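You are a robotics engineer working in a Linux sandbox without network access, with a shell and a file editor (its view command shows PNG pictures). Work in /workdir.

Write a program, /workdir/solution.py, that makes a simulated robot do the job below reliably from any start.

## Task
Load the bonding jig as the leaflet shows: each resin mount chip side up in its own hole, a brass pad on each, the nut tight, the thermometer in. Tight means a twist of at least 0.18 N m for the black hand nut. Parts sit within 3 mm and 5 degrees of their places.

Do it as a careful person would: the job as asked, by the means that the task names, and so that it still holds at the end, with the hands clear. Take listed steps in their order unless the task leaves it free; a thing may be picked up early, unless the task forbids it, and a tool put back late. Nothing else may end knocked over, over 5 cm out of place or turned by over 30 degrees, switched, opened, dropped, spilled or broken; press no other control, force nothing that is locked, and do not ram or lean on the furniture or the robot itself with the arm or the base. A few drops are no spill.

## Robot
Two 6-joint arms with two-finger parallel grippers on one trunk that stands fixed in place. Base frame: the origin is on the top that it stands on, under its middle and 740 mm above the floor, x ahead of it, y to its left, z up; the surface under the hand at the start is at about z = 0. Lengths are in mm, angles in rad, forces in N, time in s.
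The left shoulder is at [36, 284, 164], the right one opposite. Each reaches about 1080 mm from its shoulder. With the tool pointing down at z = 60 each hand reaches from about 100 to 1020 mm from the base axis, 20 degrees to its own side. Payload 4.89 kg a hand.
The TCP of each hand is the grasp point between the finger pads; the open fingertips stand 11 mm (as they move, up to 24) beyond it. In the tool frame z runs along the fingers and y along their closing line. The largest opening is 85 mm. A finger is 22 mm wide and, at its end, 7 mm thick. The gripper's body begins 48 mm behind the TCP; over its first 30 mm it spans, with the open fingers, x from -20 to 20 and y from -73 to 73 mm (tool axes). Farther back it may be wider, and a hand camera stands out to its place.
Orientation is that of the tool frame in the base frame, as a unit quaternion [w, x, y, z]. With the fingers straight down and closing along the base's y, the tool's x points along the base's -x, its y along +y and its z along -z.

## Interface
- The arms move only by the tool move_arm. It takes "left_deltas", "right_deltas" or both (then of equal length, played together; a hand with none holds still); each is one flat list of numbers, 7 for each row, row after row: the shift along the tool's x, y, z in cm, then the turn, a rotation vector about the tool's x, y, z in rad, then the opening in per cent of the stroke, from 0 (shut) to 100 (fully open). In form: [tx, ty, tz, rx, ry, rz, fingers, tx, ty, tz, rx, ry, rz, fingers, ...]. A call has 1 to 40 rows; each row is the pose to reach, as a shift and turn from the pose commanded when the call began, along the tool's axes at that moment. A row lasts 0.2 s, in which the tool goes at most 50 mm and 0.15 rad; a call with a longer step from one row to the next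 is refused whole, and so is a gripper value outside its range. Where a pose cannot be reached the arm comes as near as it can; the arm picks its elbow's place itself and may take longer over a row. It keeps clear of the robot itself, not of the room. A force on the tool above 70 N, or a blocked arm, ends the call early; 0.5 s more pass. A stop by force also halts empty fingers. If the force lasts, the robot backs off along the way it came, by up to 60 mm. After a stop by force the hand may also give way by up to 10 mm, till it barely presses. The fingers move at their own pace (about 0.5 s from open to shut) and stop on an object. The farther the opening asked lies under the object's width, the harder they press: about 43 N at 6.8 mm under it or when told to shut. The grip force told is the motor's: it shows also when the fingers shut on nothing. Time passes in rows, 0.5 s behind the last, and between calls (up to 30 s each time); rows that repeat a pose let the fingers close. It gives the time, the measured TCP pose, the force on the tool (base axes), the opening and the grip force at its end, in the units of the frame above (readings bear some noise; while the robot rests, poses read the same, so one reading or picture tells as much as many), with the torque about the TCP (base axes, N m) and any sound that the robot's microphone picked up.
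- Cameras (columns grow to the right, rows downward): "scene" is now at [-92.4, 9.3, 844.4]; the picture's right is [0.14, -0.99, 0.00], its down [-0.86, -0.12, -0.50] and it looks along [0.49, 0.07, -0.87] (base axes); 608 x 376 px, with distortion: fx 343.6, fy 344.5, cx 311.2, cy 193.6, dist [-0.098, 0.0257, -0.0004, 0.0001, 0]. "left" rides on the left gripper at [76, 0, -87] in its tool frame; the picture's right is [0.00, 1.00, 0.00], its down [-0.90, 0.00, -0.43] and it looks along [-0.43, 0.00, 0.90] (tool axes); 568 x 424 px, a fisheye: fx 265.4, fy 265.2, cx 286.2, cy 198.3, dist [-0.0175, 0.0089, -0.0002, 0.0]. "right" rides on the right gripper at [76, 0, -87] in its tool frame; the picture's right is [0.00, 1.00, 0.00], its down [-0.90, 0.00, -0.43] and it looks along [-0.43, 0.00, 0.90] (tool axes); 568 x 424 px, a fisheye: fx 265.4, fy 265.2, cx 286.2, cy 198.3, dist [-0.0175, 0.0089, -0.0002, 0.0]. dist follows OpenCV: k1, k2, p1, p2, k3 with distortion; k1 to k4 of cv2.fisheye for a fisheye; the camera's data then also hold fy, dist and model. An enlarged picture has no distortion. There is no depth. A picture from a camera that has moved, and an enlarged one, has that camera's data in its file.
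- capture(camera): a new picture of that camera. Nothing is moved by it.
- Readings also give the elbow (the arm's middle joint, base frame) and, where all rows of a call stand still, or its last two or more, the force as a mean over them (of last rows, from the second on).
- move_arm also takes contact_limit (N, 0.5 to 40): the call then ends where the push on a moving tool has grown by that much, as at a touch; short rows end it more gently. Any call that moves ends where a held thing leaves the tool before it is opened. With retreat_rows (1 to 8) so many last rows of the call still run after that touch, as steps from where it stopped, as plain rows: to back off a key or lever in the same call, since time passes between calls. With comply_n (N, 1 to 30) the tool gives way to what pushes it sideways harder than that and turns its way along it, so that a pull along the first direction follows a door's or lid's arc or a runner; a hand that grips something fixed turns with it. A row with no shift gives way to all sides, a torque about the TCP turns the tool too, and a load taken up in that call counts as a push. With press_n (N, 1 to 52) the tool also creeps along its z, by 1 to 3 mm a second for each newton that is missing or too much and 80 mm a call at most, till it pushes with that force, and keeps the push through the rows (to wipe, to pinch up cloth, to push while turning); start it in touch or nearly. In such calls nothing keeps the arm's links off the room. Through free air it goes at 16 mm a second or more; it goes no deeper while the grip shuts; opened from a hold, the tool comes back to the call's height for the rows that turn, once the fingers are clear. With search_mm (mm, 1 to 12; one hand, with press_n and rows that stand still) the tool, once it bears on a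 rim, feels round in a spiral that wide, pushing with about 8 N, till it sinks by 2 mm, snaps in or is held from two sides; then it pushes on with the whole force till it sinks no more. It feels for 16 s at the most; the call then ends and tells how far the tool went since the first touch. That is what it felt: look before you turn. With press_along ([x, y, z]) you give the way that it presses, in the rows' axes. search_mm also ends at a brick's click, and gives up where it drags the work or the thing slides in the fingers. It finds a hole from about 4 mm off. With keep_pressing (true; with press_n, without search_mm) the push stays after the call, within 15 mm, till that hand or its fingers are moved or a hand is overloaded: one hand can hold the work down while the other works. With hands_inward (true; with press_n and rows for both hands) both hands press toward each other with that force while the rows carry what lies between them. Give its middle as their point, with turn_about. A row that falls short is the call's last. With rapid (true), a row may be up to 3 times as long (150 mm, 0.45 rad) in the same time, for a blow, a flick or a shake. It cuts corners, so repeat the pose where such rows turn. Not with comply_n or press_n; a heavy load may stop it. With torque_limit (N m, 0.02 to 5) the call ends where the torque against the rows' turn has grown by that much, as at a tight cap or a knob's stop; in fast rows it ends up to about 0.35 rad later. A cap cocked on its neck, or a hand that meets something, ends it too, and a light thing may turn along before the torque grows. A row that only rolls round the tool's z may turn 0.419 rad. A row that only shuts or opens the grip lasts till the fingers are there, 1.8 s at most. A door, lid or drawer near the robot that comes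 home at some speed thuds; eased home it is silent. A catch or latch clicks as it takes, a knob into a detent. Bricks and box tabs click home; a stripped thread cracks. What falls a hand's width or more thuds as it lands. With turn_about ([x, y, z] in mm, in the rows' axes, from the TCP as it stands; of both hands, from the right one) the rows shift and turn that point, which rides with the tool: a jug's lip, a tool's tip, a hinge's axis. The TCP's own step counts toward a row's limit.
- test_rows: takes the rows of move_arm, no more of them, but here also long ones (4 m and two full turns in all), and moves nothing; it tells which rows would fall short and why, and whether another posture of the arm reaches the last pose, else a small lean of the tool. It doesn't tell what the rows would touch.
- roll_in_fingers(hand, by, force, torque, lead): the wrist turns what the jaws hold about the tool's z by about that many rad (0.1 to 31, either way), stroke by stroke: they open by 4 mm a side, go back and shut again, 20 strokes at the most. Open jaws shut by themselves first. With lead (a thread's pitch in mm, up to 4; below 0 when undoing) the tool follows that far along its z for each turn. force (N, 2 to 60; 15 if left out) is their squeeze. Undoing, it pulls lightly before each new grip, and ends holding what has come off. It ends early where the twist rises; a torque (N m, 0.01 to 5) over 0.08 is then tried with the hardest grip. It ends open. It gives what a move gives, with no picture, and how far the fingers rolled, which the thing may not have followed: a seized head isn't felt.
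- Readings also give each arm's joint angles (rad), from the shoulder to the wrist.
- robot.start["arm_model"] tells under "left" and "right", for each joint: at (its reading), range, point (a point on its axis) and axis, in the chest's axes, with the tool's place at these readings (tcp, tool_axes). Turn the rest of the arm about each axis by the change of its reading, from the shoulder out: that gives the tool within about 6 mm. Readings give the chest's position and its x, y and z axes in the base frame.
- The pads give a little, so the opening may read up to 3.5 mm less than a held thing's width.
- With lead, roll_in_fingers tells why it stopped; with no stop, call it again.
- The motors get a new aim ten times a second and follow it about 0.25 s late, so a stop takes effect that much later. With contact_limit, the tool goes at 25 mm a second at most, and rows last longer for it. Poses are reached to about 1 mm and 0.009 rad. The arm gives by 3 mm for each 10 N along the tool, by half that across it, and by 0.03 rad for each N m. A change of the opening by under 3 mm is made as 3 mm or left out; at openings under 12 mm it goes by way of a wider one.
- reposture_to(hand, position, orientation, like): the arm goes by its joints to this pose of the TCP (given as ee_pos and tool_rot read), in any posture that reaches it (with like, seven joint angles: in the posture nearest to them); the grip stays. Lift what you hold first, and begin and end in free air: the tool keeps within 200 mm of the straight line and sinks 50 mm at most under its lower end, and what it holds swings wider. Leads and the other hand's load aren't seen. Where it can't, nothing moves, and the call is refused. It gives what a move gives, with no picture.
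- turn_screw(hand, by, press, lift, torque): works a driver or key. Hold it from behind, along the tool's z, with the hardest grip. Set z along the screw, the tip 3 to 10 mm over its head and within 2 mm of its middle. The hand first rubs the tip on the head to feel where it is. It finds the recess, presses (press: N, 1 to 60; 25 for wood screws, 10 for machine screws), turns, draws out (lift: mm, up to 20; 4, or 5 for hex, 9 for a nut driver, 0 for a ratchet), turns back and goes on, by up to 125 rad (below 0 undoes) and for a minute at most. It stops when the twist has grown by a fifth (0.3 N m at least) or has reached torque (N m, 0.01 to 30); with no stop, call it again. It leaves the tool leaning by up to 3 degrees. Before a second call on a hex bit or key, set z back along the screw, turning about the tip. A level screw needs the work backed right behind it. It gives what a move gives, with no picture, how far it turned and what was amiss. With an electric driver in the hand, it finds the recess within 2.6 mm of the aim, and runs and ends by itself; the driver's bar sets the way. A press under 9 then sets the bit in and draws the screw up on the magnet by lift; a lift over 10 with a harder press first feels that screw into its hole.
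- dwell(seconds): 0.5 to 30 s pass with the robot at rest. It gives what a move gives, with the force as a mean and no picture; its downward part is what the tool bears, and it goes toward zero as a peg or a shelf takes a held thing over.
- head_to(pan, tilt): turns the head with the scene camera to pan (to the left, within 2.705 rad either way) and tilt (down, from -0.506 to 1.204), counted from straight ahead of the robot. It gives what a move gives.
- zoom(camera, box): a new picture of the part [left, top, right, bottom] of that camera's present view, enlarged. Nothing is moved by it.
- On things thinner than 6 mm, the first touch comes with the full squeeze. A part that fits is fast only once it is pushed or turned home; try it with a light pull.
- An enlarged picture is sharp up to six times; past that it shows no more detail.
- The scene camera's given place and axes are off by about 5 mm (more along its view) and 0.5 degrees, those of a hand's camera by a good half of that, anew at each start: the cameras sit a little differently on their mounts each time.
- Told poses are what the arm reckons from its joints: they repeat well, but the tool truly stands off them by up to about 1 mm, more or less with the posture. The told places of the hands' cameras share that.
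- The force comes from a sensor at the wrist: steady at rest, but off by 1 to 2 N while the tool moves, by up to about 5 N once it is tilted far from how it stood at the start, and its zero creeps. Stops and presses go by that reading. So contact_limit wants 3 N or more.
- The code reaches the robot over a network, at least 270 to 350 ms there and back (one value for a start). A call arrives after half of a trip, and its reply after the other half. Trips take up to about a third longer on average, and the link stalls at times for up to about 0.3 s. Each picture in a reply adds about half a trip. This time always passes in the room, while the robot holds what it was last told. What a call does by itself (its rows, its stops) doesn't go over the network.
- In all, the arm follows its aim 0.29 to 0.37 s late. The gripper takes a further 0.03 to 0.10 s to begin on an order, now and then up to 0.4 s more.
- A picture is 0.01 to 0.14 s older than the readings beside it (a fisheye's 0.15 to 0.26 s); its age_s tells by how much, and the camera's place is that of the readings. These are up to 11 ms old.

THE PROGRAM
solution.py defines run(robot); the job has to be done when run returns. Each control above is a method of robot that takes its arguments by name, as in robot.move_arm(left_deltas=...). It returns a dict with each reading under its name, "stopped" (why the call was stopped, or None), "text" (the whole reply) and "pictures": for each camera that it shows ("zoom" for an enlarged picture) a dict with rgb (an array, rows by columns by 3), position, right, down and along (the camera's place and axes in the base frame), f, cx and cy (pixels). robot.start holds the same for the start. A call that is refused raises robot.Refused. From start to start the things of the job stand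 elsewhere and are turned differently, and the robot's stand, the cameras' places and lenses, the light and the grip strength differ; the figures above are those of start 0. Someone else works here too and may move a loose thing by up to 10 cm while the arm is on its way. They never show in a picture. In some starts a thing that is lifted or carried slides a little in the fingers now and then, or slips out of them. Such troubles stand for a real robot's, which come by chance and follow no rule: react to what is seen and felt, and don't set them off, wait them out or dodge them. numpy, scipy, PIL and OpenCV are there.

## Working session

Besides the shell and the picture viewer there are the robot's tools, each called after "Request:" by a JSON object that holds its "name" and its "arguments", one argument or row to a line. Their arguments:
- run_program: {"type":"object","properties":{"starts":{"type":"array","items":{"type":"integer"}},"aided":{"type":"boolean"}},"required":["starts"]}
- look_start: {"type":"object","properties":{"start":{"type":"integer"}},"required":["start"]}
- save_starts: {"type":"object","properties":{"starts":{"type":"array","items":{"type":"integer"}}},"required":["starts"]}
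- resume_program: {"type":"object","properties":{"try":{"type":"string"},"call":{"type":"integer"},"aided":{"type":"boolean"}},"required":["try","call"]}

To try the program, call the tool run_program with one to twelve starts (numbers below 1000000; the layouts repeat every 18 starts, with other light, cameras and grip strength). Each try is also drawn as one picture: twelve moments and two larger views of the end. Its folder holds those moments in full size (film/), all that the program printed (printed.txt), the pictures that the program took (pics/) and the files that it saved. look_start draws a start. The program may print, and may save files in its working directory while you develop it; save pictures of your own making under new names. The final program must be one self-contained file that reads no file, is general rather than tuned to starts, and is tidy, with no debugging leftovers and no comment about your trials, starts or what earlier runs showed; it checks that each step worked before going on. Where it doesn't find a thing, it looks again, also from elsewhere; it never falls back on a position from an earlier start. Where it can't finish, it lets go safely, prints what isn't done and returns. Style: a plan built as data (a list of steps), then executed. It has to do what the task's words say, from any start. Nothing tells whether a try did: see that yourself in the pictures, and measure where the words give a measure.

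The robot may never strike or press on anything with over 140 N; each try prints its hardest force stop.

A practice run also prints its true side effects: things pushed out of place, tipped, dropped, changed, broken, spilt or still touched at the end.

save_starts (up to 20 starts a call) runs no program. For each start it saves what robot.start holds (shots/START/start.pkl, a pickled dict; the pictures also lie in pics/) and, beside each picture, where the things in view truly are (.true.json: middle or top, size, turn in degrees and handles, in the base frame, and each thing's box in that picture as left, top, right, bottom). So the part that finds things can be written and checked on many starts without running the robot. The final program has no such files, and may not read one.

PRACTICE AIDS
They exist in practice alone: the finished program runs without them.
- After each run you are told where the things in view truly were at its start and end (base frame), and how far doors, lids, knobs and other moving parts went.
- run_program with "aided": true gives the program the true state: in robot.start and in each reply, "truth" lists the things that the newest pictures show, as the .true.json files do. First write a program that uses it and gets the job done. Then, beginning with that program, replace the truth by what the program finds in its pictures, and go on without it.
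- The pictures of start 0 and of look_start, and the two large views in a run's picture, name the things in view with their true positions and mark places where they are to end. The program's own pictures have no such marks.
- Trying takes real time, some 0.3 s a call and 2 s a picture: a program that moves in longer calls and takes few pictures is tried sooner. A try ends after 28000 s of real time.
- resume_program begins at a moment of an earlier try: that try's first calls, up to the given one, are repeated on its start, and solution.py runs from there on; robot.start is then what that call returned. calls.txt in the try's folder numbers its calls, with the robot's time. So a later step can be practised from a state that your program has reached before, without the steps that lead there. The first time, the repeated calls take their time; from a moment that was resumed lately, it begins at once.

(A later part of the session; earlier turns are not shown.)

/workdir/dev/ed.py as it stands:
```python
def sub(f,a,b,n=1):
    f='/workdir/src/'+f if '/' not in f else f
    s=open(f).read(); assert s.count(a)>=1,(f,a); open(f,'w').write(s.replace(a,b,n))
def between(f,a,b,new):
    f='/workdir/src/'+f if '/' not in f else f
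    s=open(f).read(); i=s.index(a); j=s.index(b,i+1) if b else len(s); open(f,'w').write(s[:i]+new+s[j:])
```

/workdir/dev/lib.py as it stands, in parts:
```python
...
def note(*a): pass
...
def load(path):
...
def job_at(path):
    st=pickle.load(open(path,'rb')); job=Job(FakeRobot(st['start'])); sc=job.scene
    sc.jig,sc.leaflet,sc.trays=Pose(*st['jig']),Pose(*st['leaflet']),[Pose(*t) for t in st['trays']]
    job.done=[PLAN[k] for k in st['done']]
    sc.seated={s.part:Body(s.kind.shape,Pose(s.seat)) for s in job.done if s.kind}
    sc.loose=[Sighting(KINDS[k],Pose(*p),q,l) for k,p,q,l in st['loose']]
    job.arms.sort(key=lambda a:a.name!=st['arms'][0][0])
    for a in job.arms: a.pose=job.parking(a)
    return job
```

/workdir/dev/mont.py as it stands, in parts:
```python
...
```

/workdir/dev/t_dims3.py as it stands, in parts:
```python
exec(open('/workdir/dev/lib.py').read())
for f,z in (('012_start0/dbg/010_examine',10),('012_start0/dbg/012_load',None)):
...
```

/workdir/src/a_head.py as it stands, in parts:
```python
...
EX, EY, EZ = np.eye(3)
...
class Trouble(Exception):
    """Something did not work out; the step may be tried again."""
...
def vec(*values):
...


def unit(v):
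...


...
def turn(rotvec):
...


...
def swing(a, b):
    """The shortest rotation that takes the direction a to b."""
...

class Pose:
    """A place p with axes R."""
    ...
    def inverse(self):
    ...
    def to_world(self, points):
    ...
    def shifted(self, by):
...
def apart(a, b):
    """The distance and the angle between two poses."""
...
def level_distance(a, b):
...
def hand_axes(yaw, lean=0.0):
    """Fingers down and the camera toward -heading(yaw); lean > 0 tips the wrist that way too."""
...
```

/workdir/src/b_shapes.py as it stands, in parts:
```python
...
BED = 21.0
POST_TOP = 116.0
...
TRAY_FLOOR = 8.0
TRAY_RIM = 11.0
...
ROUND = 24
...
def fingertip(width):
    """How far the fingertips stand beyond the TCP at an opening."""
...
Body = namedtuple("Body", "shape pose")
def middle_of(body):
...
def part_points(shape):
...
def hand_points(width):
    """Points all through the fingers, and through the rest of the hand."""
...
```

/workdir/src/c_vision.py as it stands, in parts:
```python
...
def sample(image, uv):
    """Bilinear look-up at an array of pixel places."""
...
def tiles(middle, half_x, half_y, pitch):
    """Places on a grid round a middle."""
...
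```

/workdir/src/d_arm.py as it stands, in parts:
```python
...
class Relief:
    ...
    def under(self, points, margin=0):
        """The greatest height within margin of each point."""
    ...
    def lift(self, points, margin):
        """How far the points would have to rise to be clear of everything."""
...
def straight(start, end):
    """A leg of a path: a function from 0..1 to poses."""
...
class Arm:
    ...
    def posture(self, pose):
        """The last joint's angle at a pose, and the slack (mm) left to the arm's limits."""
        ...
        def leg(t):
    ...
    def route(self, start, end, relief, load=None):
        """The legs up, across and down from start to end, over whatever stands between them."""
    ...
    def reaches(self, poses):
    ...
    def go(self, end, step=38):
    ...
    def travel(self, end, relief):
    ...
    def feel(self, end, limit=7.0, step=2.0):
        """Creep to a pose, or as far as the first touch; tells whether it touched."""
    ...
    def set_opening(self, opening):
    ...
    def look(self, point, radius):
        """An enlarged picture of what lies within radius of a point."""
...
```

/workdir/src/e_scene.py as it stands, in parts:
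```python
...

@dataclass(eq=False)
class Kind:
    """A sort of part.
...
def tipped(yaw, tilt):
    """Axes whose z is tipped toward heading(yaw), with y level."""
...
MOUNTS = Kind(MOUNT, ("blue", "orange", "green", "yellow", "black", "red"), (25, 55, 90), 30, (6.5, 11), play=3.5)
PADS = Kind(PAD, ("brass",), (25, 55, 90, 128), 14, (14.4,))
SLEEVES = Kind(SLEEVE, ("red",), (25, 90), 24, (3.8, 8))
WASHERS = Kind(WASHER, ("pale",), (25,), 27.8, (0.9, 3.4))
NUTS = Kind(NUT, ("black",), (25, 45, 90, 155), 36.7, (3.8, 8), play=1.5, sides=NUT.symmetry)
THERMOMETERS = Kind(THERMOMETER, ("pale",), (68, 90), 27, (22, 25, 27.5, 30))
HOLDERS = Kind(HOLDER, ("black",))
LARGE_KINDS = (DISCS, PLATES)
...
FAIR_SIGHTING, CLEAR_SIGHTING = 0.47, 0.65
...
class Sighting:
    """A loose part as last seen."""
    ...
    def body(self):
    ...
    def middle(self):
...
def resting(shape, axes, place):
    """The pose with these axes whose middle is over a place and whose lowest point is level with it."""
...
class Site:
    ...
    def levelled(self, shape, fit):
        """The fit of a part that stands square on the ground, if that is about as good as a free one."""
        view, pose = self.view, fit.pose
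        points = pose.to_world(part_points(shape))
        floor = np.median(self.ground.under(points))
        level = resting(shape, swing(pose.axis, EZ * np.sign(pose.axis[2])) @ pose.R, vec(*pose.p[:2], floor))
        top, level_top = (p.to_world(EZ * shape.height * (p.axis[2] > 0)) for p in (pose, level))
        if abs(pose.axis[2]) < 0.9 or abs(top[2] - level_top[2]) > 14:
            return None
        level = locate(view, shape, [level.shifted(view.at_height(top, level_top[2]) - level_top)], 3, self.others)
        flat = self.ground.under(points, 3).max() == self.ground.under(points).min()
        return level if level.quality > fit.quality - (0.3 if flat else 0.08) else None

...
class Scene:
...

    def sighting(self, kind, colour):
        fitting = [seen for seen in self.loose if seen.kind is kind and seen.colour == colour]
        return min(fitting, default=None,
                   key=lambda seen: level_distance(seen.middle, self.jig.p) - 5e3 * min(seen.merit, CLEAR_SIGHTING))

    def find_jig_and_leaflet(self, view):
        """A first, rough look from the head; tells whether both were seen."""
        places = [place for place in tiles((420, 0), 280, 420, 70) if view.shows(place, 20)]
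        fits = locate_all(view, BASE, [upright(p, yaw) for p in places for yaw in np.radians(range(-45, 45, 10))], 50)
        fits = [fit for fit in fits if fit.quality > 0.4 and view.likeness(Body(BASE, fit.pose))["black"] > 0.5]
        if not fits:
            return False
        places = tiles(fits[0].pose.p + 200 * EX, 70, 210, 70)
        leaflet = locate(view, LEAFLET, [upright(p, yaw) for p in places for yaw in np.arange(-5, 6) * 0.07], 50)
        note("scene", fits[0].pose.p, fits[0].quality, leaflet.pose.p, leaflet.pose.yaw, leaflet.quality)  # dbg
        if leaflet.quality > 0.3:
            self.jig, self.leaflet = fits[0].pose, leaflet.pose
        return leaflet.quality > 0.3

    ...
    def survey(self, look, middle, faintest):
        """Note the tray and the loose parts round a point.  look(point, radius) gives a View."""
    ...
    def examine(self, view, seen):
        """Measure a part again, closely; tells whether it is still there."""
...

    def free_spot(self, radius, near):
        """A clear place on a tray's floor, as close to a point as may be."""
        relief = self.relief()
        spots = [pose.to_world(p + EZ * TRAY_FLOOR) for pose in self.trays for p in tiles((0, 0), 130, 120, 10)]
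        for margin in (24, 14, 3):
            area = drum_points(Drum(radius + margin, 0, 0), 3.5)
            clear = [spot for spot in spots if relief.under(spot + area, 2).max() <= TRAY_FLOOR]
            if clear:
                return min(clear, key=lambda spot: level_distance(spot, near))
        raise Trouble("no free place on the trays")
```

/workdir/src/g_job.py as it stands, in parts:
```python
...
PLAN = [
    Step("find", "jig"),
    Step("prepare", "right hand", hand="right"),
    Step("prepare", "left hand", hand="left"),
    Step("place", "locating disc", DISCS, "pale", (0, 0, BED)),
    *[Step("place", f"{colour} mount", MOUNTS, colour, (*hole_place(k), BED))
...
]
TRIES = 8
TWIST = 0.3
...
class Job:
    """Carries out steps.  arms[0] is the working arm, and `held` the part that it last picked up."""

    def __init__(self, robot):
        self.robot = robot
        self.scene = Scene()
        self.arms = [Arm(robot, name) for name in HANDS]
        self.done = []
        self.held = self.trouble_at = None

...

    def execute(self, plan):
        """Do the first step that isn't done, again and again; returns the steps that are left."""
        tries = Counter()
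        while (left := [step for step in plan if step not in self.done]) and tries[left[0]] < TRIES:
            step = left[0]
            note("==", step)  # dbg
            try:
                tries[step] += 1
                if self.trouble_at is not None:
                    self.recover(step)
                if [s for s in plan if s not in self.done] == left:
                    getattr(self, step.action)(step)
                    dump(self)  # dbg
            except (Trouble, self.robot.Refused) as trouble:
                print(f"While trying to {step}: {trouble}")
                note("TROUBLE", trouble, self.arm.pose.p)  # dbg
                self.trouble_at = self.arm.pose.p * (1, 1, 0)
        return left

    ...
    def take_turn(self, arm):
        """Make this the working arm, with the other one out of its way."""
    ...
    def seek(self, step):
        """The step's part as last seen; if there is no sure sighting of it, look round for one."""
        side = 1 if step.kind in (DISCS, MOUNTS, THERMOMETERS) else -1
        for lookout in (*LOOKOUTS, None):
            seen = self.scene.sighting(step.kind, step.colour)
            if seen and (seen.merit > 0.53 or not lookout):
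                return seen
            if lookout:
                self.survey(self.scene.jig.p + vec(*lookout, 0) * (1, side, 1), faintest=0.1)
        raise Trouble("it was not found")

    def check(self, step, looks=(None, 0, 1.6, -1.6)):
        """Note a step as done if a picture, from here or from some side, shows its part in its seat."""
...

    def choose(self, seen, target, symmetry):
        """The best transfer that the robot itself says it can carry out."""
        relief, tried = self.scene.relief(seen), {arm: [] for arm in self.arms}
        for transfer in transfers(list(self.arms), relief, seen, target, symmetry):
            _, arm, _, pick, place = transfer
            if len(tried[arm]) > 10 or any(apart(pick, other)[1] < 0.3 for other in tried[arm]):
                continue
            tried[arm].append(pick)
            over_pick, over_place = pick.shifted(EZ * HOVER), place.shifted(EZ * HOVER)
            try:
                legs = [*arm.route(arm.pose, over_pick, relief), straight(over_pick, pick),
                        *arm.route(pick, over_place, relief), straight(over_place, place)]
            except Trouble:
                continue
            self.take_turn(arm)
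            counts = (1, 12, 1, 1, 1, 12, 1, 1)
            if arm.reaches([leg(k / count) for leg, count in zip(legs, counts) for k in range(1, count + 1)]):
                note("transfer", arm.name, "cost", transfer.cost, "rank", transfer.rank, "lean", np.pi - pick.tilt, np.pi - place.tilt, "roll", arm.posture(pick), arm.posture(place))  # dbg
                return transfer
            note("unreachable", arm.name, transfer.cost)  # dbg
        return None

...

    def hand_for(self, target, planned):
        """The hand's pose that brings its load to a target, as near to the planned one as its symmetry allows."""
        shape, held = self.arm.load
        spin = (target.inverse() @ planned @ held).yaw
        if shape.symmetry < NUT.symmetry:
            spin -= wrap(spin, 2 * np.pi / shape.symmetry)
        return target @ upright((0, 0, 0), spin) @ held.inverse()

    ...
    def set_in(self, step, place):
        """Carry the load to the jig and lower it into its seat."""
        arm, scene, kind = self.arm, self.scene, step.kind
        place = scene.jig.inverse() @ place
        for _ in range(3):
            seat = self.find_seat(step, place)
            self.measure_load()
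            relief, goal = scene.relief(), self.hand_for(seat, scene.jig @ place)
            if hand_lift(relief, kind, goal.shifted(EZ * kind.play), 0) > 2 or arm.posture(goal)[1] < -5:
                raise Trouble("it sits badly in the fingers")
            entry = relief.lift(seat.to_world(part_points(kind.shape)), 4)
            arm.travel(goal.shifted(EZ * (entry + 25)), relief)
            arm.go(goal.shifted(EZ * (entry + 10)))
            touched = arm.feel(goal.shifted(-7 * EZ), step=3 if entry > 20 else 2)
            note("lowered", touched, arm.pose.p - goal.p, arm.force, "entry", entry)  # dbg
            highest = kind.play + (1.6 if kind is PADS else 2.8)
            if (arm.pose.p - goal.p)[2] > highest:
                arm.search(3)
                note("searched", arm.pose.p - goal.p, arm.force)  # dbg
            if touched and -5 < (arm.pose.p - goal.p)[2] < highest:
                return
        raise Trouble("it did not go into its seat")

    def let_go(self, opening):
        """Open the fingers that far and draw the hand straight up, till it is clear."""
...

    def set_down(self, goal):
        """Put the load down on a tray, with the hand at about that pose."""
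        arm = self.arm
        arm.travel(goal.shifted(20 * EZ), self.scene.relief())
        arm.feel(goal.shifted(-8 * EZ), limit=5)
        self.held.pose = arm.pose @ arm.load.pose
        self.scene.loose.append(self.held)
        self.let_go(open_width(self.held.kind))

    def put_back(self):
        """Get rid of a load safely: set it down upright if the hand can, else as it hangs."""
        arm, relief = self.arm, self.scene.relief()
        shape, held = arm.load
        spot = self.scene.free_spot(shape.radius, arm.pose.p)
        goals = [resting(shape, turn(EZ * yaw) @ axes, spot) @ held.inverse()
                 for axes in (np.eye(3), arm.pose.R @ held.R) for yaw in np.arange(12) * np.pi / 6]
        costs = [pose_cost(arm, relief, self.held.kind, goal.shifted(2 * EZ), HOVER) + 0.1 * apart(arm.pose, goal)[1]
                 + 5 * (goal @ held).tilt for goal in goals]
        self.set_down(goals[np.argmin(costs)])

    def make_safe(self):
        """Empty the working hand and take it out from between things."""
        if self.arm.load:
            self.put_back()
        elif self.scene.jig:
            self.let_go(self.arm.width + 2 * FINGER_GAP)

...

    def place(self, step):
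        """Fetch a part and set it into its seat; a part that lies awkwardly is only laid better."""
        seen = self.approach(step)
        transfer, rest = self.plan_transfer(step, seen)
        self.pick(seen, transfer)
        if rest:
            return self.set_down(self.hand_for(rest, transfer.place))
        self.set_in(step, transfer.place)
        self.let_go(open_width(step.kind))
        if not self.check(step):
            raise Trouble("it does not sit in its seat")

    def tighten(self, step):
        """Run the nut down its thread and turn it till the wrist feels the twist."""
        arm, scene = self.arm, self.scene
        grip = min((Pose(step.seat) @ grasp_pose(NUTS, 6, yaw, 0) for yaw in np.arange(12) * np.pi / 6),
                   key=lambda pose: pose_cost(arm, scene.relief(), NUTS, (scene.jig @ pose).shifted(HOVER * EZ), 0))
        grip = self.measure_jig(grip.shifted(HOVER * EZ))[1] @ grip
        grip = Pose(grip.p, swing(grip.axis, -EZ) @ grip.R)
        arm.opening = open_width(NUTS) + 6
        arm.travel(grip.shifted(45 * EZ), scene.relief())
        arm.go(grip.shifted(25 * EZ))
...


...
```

View /tmp/m.png

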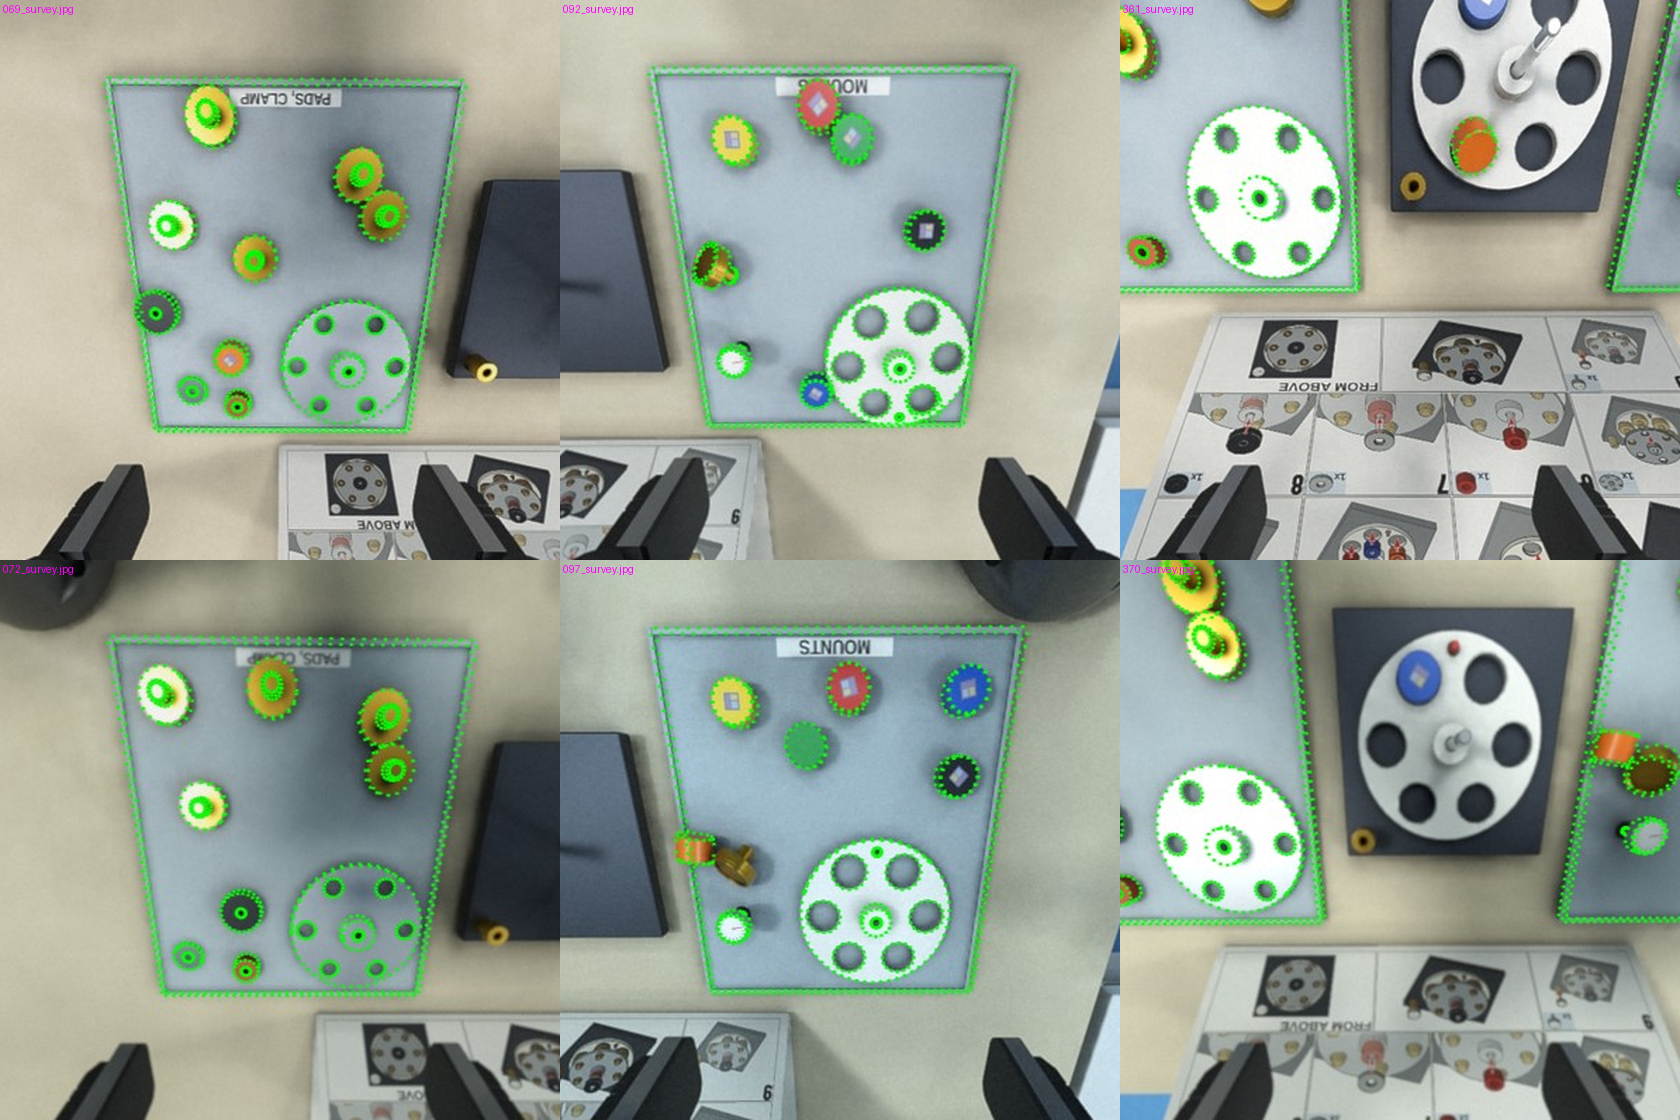

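```bash
cd /workdir; cp -r src /tmp/src_017; cat > src/f_grasp.py <<'E'


# ---------------------------------------------------------------------------------------------
# Choosing how to hold a part

# A hold is the tool's pose in the part's frame.  A goal is where the part is to go; it may be let
# go `play` above that, and the hand has to be able to come from `rise` above.
Hold = namedtuple("Hold", "cost width pose")
Goal = namedtuple("Goal", "cost pose play rise", defaults=(0.5, 65.0))
Transfer = namedtuple("Transfer", "cost arm seen hold pick goal place")
FINGER_GAP = 3.5
HOVER = 65.0
LEANS = (0, 0.2, -0.2, 0.4, -0.4, 0.55, -0.55, 0.7, -0.7, 0.8, -0.8)
STEEPEST_LEAN = 1.15
LEAN_COST = 2.5


def top_hold(kind, depth, lean, cost=0.0):
    """A hold from above, with the fingers' lowest corner at that depth."""
    axes = hand_axes(0, lean)
    aside = np.sign(lean) * min(15 * abs(np.sin(lean)), 6, 1.4 * kind.shape.radius - 15.5)
    height = depth + (11 - abs(aside)) * abs(np.sin(lean))
    return Hold(cost, kind.width, Pose(EZ * height - axes @ vec(aside, 0, fingertip(kind.width)), axes))


def seating_holds(kind):
    """The holds with which a part can go into its seat."""
    return [top_hold(kind, depth, lean, rank) for rank, depth in enumerate(kind.depths) for lean in LEANS]


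def shifting_holds(kind):
    """Holds with which a part can be moved or turned over: across its widest drum, or by its faces."""
    def holds(width, middle, axes, bite):
        return [Hold(1 + (abs(aside) + less) / 8, width,
                     Pose(EZ * middle - axes @ vec(aside, 0, fingertip(width) - bite + less), axes))
                for aside in (0, 6, -6) for less in (0, 4)]

    found = seating_holds(kind)
    if kind not in LARGE_KINDS:
        drum = max(kind.shape.drums, key=lambda drum: drum.r)
        for lean in np.arange(-15, 17) * np.pi / 16:
            found += holds(2 * drum.r, (drum.lo + drum.hi) / 2, hand_axes(0, lean), 3 + 5 * abs(np.sin(lean)))
    if kind in (MOUNTS, SLEEVES, NUTS):
        for way in (-1, 1):
            found += holds(kind.shape.height, kind.shape.height / 2, turn(EX * way * np.pi / 2), 7)[:2]
    return found


def open_width(hold):
    return round(hold.width + 2 * FINGER_GAP)


def hand_lift(relief, hold, pose, margin=1):
    """How far the hand, open or shut on a part, would have to rise to be clear."""
    (open_fingers, rest), shut_fingers = hand_points(open_width(hold)), hand_points(round(hold.width))[0]
    return max(relief.lift(pose.to_world(np.vstack([open_fingers, shut_fingers])), margin) + 0.3,
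               relief.lift(pose.to_world(rest), margin + 5) + 5)


def pose_cost(arm, relief, hold, pose, rise=HOVER):
    """How awkward a pose of the hand is, there and `rise` above; infinite if it can't be taken."""
    roll, slack = arm.posture(pose)
    if slack < 0 or hand_lift(relief, hold, pose) > 0:
        return np.inf
    slack = min(slack, arm.posture(pose.shifted(EZ * rise))[1])
    if slack < 0:
        return np.inf
    tight = sum(hand_lift(relief, hold, pose, margin) > 0 for margin in (2, 4))
    lean = np.pi - pose.tilt
    stretch = level_distance(pose.p, arm.foot) / 850
    return LEAN_COST * lean ** 2 + 0.4 * tight + 0.6 * max(0, 1 - slack / 40) + 2 * stretch ** 4 + 0.03 * roll ** 2


@lru_cache(maxsize=None)
def spins(sides):
    return np.array([turn(EZ * 2 * np.pi * k / sides) for k in range(sides)])


def ways_round(pose, hold, sides, slant):
    """The hand's poses (with their side's number) for a hold from each side of a part at a pose.

    Left out are those that lean too far, or whose closing line is more than `slant` off level.
    """
    axes = pose.R @ spins(sides) @ hold.pose.R
    fit = (axes[:, 2, 2] < -np.cos(STEEPEST_LEAN)) & (np.abs(axes[:, 2, 1]) < np.sin(slant))
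    return [(k, Pose(pose.to_world(spins(sides)[k] @ hold.pose.p), axes[k])) for k in np.flatnonzero(fit)]


def placings(arm, relief, hold, goals, sides):
    """The ways to bring a held part to some goal, as (cost, side, goal, the hand's pose)."""
    ways = [(goal.cost + pose_cost(arm, relief, hold, pose.shifted(EZ * goal.play), goal.rise), k, goal, pose)
            for goal in goals for k, pose in ways_round(goal.pose, hold, sides, 0.2)]
    return [way for way in ways if way[0] < np.inf]


def transfers(arms, relief, seen, holds, goals, symmetry=ROUND):
    """The ways to take a part from where it lies to one of the goals, roughly the best first."""
    def least_cost(hold, tier):
        lean = np.pi - hold.pose.tilt
        return hold.cost + tier[0].cost + LEAN_COST * sum((lean - p.tilt) ** 2 for p in (seen.pose, tier[0].pose))

    @lru_cache(maxsize=None)
    def pickings(arm, hold):
        ways = [(pose_cost(arm, relief, hold, pose), k, pose) for k, pose in ways_round(seen.pose, hold, sides, 0.6)]
        return [way for way in ways if way[0] < np.inf]

    sides, tiers, waiting = seen.kind.sides, {}, []
    stride = max(1, sides // symmetry)
    for goal in sorted(goals, key=lambda goal: goal.cost):
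        tiers.setdefault(round(goal.pose.tilt, 2), []).append(goal)
    pairs = sorted(((hold, tier) for hold in holds for tier in tiers.values()), key=lambda pair: least_cost(*pair))
    for (hold, tier), following in zip(pairs, pairs[1:] + [None]):
        for arm in arms:
            places = placings(arm, relief, hold, tier, sides) if pickings(arm, hold) else []
            for pick_cost, k, pick in pickings(arm, hold):
                base = hold.cost + pick_cost + 0.06 * apart(arm.pose, pick)[1] + 0.3 * (arm is not arms[0])
                options = [Transfer(base + cost + 0.06 * apart(pick, place)[1], arm, seen, hold, pick, goal, place)
                           for cost, m, goal, place in places if (m - k) % stride == 0]
                waiting += sorted(options, key=lambda transfer: transfer.cost)[:1]
        waiting.sort(key=lambda transfer: transfer.cost)
        while waiting and (not following or waiting[0].cost <= least_cost(*following) + 0.8):
            yield waiting.pop(0)


def rests(arms, relief, kind, spots):
    """Goals on the trays.  A part tips upright from the cheap ones, and can be taken up well from all."""
    def next_cost(pose):
        costs = [pose_cost(arm, relief, hold, pick) for hold in holds for arm in arms
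                 for _, pick in ways_round(pose, hold, kind.sides, 0.2)]
        return min(costs + [8])

    holds = [top_hold(kind, kind.depths[0], lean) for lean in (0.8, -0.8)]
    goals = []
    for spot in spots:
        for yaw in np.arange(12) * np.pi / 6:
            tilts = {} if kind is THERMOMETERS else {0.3: 0.3, 0.55: 1.0} if yaw else {0: 0, 0.3: 0.3, 0.55: 1.0}
            if kind in LARGE_KINDS:
                tilts = {} if yaw else {0: 0}
            elif kind is not WASHERS:
                again = 4 + next_cost(resting(kind.shape, tipped(yaw, np.pi / 2), spot))
                tilts.update({1.3: again + 1, np.pi / 2: again, 1.85: again + 1, **({} if yaw else {np.pi: 16})})
            goals += [Goal(cost, resting(kind.shape, tipped(yaw, tilt), spot)) for tilt, cost in tilts.items()]
    return goals
E
python - <<'E'
import sys; sys.path.insert(0,'dev')
from ed import *
between('f_grasp.py','def rests(',None,'''def rests(arms, relief, kind, spots):
    """Goals on the trays: from the cheap ones a part tips upright, from the others it has to be turned further."""
    def goals_at(spot, yaw, costs):
        return [Goal(cost, resting(kind.shape, tipped(yaw, tilt), spot)) for tilt, cost in costs.items()]

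    def next_cost(lying):
        return min([8] + [pose_cost(arm, relief, hold, pick) for hold in steep_holds for arm in arms
                          for _, pick in ways_round(lying, hold, kind.sides, 0.2)])

    steep_holds = [top_hold(kind, kind.depths[0], lean) for lean in (0.8, -0.8)]
    goals = []
    for spot in spots:
        goals += goals_at(spot, 0, {0: 0, np.pi: 16})
        for yaw in np.arange(12) * np.pi / 6 if kind not in LARGE_KINDS else ():
            again = 4 + next_cost(resting(kind.shape, tipped(yaw, np.pi / 2), spot))
            goals += goals_at(spot, yaw, {0.3: 0.5, 0.55: 1.2, 1.3: again + 1, np.pi / 2: again, 1.85: again + 1})
    return [goal for goal in goals if kind is not THERMOMETERS or goal.pose.tilt > 1]
''')
between('e_scene.py','    def free_spot(',None,'''    def free_spots(self, relief, radius):
        """A few places on the trays' floors with room for a part, the roomiest first."""
        room = cv2.distanceTransform(np.uint8(relief.heights <= TRAY_RIM), cv2.DIST_L2, 5)
        inset = max(radius + 12, 45)
        spots = np.array([pose.to_world(p + EZ * TRAY_FLOOR) for pose in self.trays
                          for p in tiles((0, 0), 150 - inset, 135 - inset, 10)]).reshape(-1, 3)
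        rooms, best = sample(room, spots[:, :2] - relief.CORNER)[:, 0], []
        for k in np.argsort(-np.minimum(rooms, 100) + 0.05 * np.linalg.norm(spots - self.jig.p, axis=1)):
            if rooms[k] > radius + 3 and all(level_distance(spots[k], other) > 90 for other in best):
                best.append(spots[k])
        if not best:
            raise Trouble("there is no free place on the trays")
        return best[:3]

    def strays(self):
        """The loose parts that lie on the jig, the highest first."""
        return sorted((seen for seen in self.loose if level_distance(seen.middle, self.jig.p) < 70 + seen.kind.shape.radius
                       and seen.middle[2] > BED), key=lambda seen: -seen.middle[2])
''')
between('e_scene.py','    def sighting(','    def find_jig_and','''    def sighting(self, kind, colour, near):
        """The nearest of the clearest sightings of such a part."""
        return min((seen for seen in self.loose if seen.kind is kind and seen.colour == colour), default=None,
                   key=lambda seen: level_distance(seen.middle, near) - 5e3 * min(seen.merit, CLEAR_SIGHTING))

''')
sub('e_scene.py','''@dataclass
class Site:''','''def settled(body, floor):
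    """The pose to which a body tips when it is let go on a floor: square on a face, or on its side."""
    axis = body.pose.axis
    square = unit(axis * ((0, 0, 1) if abs(axis[2]) > 0.7 else (1, 1, 0)))
    return resting(body.shape, swing(axis, square) @ body.pose.R, vec(*middle_of(body)[:2], floor))


@dataclass
class Site:''')
sub('e_scene.py',"level = resting(shape, swing(pose.axis, EZ * np.sign(pose.axis[2])) @ pose.R, vec(*pose.p[:2], floor))","level = settled(Body(shape, pose), floor)")
sub('e_scene.py',"        floor = np.median(self.ground.under(points))\n        level = settled(Body(shape, pose), floor)\n","        level = settled(Body(shape, pose), np.median(self.ground.under(points)))\n")
sub('g_job.py',"seen = self.scene.sighting(step.kind, step.colour)","seen = self.scene.sighting(step.kind, step.colour, self.seat(step).p)")
sub('g_job.py',"TRIES = 8","TRIES = 10")
sub('g_job.py','''    def execute(self, plan):''','''    def seat(self, step):
        return self.scene.jig @ Pose(step.seat)

    def execute(self, plan):''')
between('g_job.py','    def choose(self','    def hand_for(','''    def choose(self, relief, options):
        """The first of some transfers that the robot itself says it can carry out."""
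        tried = {arm: [] for arm in self.arms}
        for transfer in options:
            arm, pick, place = transfer.arm, transfer.pick, transfer.place
            if len(tried[arm]) > 10 or any(apart(pick, other)[1] < 0.3 for other in tried[arm]):
                continue
            tried[arm].append(pick)
            over_pick, over_place = pick.shifted(EZ * HOVER), place.shifted(EZ * HOVER)
            try:
                legs = [*arm.route(arm.pose, over_pick, relief), straight(over_pick, pick),
                        *arm.route(pick, over_place, relief), straight(over_place, place)]
            except Trouble:
                continue
            self.take_turn(arm)
            counts = (1, 12, 1, 1, 1, 12, 1, 1)
            if arm.reaches([leg(k / count) for leg, count in zip(legs, counts) for k in range(1, count + 1)]):
                note("transfer", arm.name, "cost", transfer.cost, "hold", transfer.hold.cost, transfer.hold.width, "lean", np.pi - pick.tilt, np.pi - place.tilt, "tilt", transfer.seen.pose.tilt, transfer.goal.pose.tilt, transfer.goal.pose.p.round())  # dbg
                return transfer
            note("unreachable", arm.name, transfer.cost)  # dbg
        return None

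    def to_seat(self, step, seen):
        """A transfer straight to the seat.  A washer is gripped at its full depth for that."""
        kind, relief = seen.kind, self.scene.relief(seen)
        holds = [hold for hold in seating_holds(kind) if kind is not WASHERS or not hold.cost]
        goal = Goal(0, self.seat(step), kind.play, max(POST_TOP + 15 - step.seat[2], HOVER))
        return self.choose(relief, transfers(list(self.arms), relief, seen, holds, [goal], kind.shape.symmetry))

    def to_tray(self, seen):
        """A transfer to a roomy place on a tray, which leaves the part as near upright as may be."""
        kind, relief = seen.kind, self.scene.relief(seen)
        goals = rests(self.arms, relief, kind, self.scene.free_spots(relief, kind.shape.radius))
        return self.choose(relief, transfers(list(self.arms), relief, seen, shifting_holds(kind), goals))

    def next_transfer(self, step, seen):
        """The transfer that seats a part, or else one that makes this easier; tells which of the two."""
        strays = [other for other in self.scene.strays() if other.kind is not seen.kind]
        fallen = seen.pose.tilt > 0.6 and seen.kind is not THERMOMETERS
        if not strays and not fallen and (transfer := self.to_seat(step, seen)):
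            return transfer, True
        beside = sorted((other for other in self.scene.loose if other.kind.depths and other is not seen
                         and level_distance(other.middle, seen.middle) < 50 + other.kind.shape.radius),
                        key=lambda other: level_distance(other.middle, seen.middle))
        for part in strays + [seen] + beside:
            if transfer := self.to_tray(part):
                return transfer, False
        self.scene.loose.remove(seen)
        raise Trouble("there is no way to take hold of it")

    def approach(self, step):
        """Bring a hand over the part that is to be moved next, measure it afresh and plan its transfer."""
        for _ in range(5):
            seen = self.seek(step)
            transfer, _ = self.next_transfer(step, seen)
            part = transfer.seen
            self.arm.travel(transfer.pick.shifted(EZ * HOVER), self.scene.relief())
            if not self.scene.examine(self.arm.look(part.middle, part.kind.shape.radius + 30), part):
                self.survey(part.middle)
                continue
            transfer, seating = self.next_transfer(step, seen)
            if transfer.seen is part:
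                return transfer, seating
        raise Trouble("it was not where it seemed to be")

    def pick(self, transfer):
        arm, scene = self.arm, self.scene
        seen, hold, pose = transfer.seen, transfer.hold, transfer.pick
        arm.opening = open_width(hold)
        relief = scene.relief()
        above = max(relief.lift(pose.to_world(hand_points(round(hold.width))[0]), 8), 0) + 8
        arm.travel(pose.shifted(EZ * HOVER), relief)
        arm.go(pose.shifted(EZ * above))
        if seen.kind is WASHERS:
            if arm.feel(pose.shifted(-5 * EZ), limit=5, step=1.2):
                arm.go(arm.pose.shifted(EZ * (fingertip(hold.width) - fingertip(arm.width) + 0.3)))
        else:
            arm.feel(pose, step=5)
        if apart(arm.pose, pose)[0] > 3:
            raise Trouble("the fingers met something")
        arm.set_opening(0)
        note("grip", arm.width, arm.pose.p - pose.p, arm.force)  # dbg
        if not hold.width - 4 < arm.width < hold.width + 2.5:
            raise Trouble("the fingers did not get hold of it")
        planned, held = pose.inverse() @ seen.pose, arm.pose.inverse() @ seen.pose
        arm.load, self.grasp = Body(seen.kind.shape, held.shifted((planned.p - held.p) * EY)), transfer
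        scene.loose.remove(seen)
        if seen.kind is THERMOMETERS and seen.pose.tilt < 0.2:
            scene.loose.append(Sighting(HOLDERS, seen.pose, 0.0, {"black": 0.0}))

''')
sub('g_job.py','hand_lift(relief, kind, goal.shifted','hand_lift(relief, self.grasp.hold, goal.shifted')
between('g_job.py','    def set_down(','    def make_safe(','''    def set_down(self, goal):
        """Put the load down on a tray, with the hand at about that pose."""
        arm, seen = self.arm, self.grasp.seen
        arm.travel(goal.shifted(22 * EZ), self.scene.relief())
        arm.feel(goal.shifted(-10 * EZ), limit=5)
        seen.pose = settled(Body(seen.kind.shape, arm.pose @ arm.load.pose), TRAY_FLOOR)
        self.scene.loose.append(seen)
        self.let_go(open_width(self.grasp.hold))

    def put_back(self):
        """Get rid of a load safely: set it down as near upright as the hand can, or else as it hangs."""
        arm, kind, relief = self.arm, self.grasp.seen.kind, self.scene.relief()
        spots = self.scene.free_spots(relief, kind.shape.radius)
        hold = self.grasp.hold._replace(pose=arm.load.pose.inverse())
        ways = placings(arm, relief, hold, rests(self.arms, relief, kind, spots), ROUND)
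        as_it_hangs = resting(kind.shape, (arm.pose @ arm.load.pose).R, spots[0]) @ hold.pose
        self.set_down(min(ways, key=lambda way: way[0] + 0.1 * apart(arm.pose, way[3])[1])[3] if ways else as_it_hangs)

''')
between('g_job.py','    def place(self','    def tighten(','''    def place(self, step):
        """Fetch a part and set it into its seat.  If that can't be done in one go, only make it easier."""
        seen = self.seek(step)
        if max(apart(seen.pose, self.seat(step))[0] / 4, seen.pose.tilt / 0.1) < 1 and self.check(step, (0, 1.6)):
            return self.scene.loose.remove(seen)
        transfer, seating = self.approach(step)
        self.pick(transfer)
        if not seating:
            return self.set_down(transfer.place)
        self.set_in(step, transfer.place)
        self.let_go(open_width(transfer.hold))
        if not self.check(step):
            raise Trouble("it does not sit in its seat")

''')
between('g_job.py','        grip = min((Pose(step.seat) @ grasp_pose','        grip = self.measure_jig','''        hold, relief = top_hold(NUTS, 6, 0), scene.relief()
        grip = min((pose for _, pose in ways_round(Pose(step.seat), hold, NUTS.sides, 0.2)),
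                   key=lambda pose: pose_cost(arm, relief, hold, (scene.jig @ pose).shifted(HOVER * EZ), 0))
''')
sub('g_job.py',"open_width(NUTS) + 6","open_width(hold) + 6")
sub('g_job.py',"self.held = self.trouble_at = None","self.grasp = self.trouble_at = None")
sub('g_job.py',"and `held` the part that it last picked up.","and `grasp` the transfer that it began last.")
sub('/workdir/dev/lib.py',"    return job\n","    job.take_turn=lambda arm:None\n    for a in job.arms: a.reaches=lambda poses:True\n    return job\n")
E
cat > dev/t_regrasp.py <<'E'
"""Offline: drop each kind at random places/attitudes and play the plan's transfers with ideal outcomes."""
import sys,time,random; sys.path.insert(0,'/workdir/dev')
import lib
from lib import *
rnd=random.Random(int(sys.argv[1])); N=int(sys.argv[2])
runs=[r for r in glob.glob('/workdir/runs/01[56]_*')]
for trial in range(N):
    run=rnd.choice(runs); sts=sorted(glob.glob(run+'/state/*')); 
    job=job_at(rnd.choice(sts[2:-2]+sts[-7:-2])); sc=job.scene
    step=next(s for s in PLAN if s not in job.done)
    if step.action!='place' or step.kind in LARGE_KINDS: continue
    seen=sc.sighting(step.kind,step.colour,sc.jig.p)
    if not seen: continue
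    rel=sc.relief(seen); sh=seen.kind.shape
    tilt={MOUNTS:[90,90,180],PADS:[90,128,128,180],SLEEVES:[90],WASHERS:[0],NUTS:[90,180],THERMOMETERS:[68,90,180]}[seen.kind]; tilt=rnd.choice(tilt)
    for _ in range(200):
        p=seen.middle+(rnd.random()*(sc.jig.p-seen.middle))+vec(rnd.gauss(0,50),rnd.gauss(0,50),0); p[2]=rel.under(p)
        pose=resting(sh,tipped(rnd.random()*6.28,np.radians(tilt)),p); pts=pose.to_world(part_points(sh))
        if rel.lift(pts,0)<0.5 and p[2]<75 and np.mean(rel.under(pts)==p[2])>.5: break
    seen.pose=pose; out=[]; t=time.time()
    for k in range(5):
        try: tr,seating=job.next_transfer(step,seen)
        except Trouble as e: out.append('FAIL'); break
        out.append('%s%s(%.0f c%.1f w%d l%.1f/%.1f)'%('' if tr.seen is seen else 'other:','SEAT' if seating else 'tray',np.degrees(tr.goal.pose.tilt),tr.cost,tr.hold.width,np.pi-tr.pick.tilt,np.pi-tr.place.tilt))
        if seating: break
        tr.seen.pose=settled(Body(tr.seen.kind.shape,tr.goal.pose),8)
    print(run[-7:],step.part[:12],tilt,(p-sc.jig.p).round(),'%.0fs'%(time.time()-t),*out,flush=True)
E
(timeout 500 python dev/t_regrasp.py 1 16 > /tmp/a.txt 2>&1 & timeout 500 python dev/t_regrasp.py 2 16 > /tmp/b.txt 2>&1; wait); cat /tmp/a.txt /tmp/b.txt
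```

```text
_start3 pad on the o 90 [-122.  -66.    0.] 1s tray(17 c3.1 w14 l0.8/0.5) SEAT(0 c0.1 w14 l0.0/0.0)
_start3 washer 0 [-58.   5.  58.] 0s SEAT(0 c1.8 w27 l0.2/0.2)
_start1 buffer sleev 90 [ 216. -373.    0.] 1s tray(17 c3.0 w24 l0.8/0.5) SEAT(0 c0.2 w24 l0.0/0.0)
_start7 washer 0 [-128.   -9.    0.] 0s SEAT(0 c0.3 w27 l0.0/0.0)
_start1 red mount 90 [-16. 169.   8.] 1s tray(17 c3.8 w30 l0.6/0.7) SEAT(0 c0.9 w30 l0.0/0.0)
_start3 washer 0 [-75. -50.  20.] 0s SEAT(0 c0.6 w27 l0.0/0.0)
_start1 hand nut 180 [  20. -346.    8.] 1s tray(106 c10.9 w36 l0.4/0.9) tray(17 c3.1 w36 l0.8/0.5) SEAT(0 c0.2 w36 l0.0/0.0)
_start7 pad on the b 180 [-52. -79.  20.] 1s tray(90 c10.3 w36 l0.8/0.8) tray(17 c2.9 w14 l0.8/0.5) SEAT(0 c0.3 w14 l0.0/0.0)
_start9 pad on the r 128 [ -11. -296.    8.] 0s tray(32 c6.2 w36 l0.9/0.8) SEAT(0 c0.6 w14 l0.0/0.0)
_start9 pad on the b 180 [  48. -106.    0.] 1s tray(90 c10.4 w36 l0.8/0.8) tray(17 c2.9 w14 l0.8/0.5) SEAT(0 c0.2 w14 l0.0/0.0)
start13 hand nut 90 [ 100. -289.    8.] 0s tray(17 c3.0 w36 l0.8/0.5) SEAT(0 c0.3 w36 l0.0/0.0)
_start9 yellow mount 180 [ 11. 157.   8.] 1s tray(106 c10.2 w30 l0.4/0.9) tray(17 c3.0 w30 l0.8/0.5) SEAT(0 c0.3 w30 l0.0/0.0)
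_start3 orange mount 90 [ 10. 248.   8.] 1s tray(17 c2.9 w30 l0.8/0.5) SEAT(0 c0.7 w30 l0.0/0.0)
start13 buffer sleev 90 [ -17. -165.    8.] 1s tray(17 c3.2 w24 l0.8/0.5) SEAT(0 c0.4 w24 l0.0/0.0)
_start7 washer 0 [   5. -133.    8.] 0s SEAT(0 c0.6 w27 l0.2/0.2)
_start3 pad on the b 180 [ 41. -50.  30.] 1s tray(90 c10.3 w36 l0.8/0.8) tray(17 c2.9 w14 l0.8/0.5) SEAT(0 c0.5 w14 l0.0/0.0)
start31 pad on the b 128 [ -41. -164.    8.] 0s tray(32 c6.5 w36 l0.9/0.8) SEAT(0 c0.3 w14 l0.0/0.0)
_start9 hand nut 90 [-109.    0.    0.] 1s tray(32 c5.7 w36 l0.2/0.8) SEAT(0 c0.5 w36 l0.0/0.0)
_start1 buffer sleev 90 [ 134. -228.    8.] 0s tray(32 c5.5 w24 l0.3/0.8) SEAT(0 c0.7 w24 l0.0/0.0)
start13 hand nut 180 [ -54. -162.    8.] 1s tray(106 c10.9 w36 l0.4/0.9) tray(17 c2.9 w36 l0.8/0.5) SEAT(0 c0.3 w36 l0.0/0.0)
start13 red mount 90 [-62. 177.   8.] 3s tray(32 c4.3 w30 l0.2/0.8) SEAT(0 c0.9 w30 l0.0/0.0)
start13 pad on the b 128 [ -51. -151.    8.] 0s tray(32 c6.5 w36 l0.9/0.8) SEAT(0 c0.3 w14 l0.0/0.0)
_start3 orange mount 90 [-10. 229.   8.] 0s tray(17 c2.9 w30 l0.8/0.5) SEAT(0 c0.7 w30 l0.0/0.0)
start31 black mount 180 [ 11. 287.   8.] 1s tray(106 c10.2 w30 l0.4/0.9) tray(17 c3.0 w30 l0.8/0.5) SEAT(0 c0.4 w30 l0.0/0.0)
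_start1 green mount 90 [58. -3. 30.] 1s tray(17 c4.2 w30 l0.6/0.7) SEAT(0 c0.4 w30 l0.0/0.0)
_start1 yellow mount 90 [-71.  53.  20.] 1s tray(17 c3.3 w30 l0.8/0.5) SEAT(0 c0.3 w30 l0.0/0.0)
```

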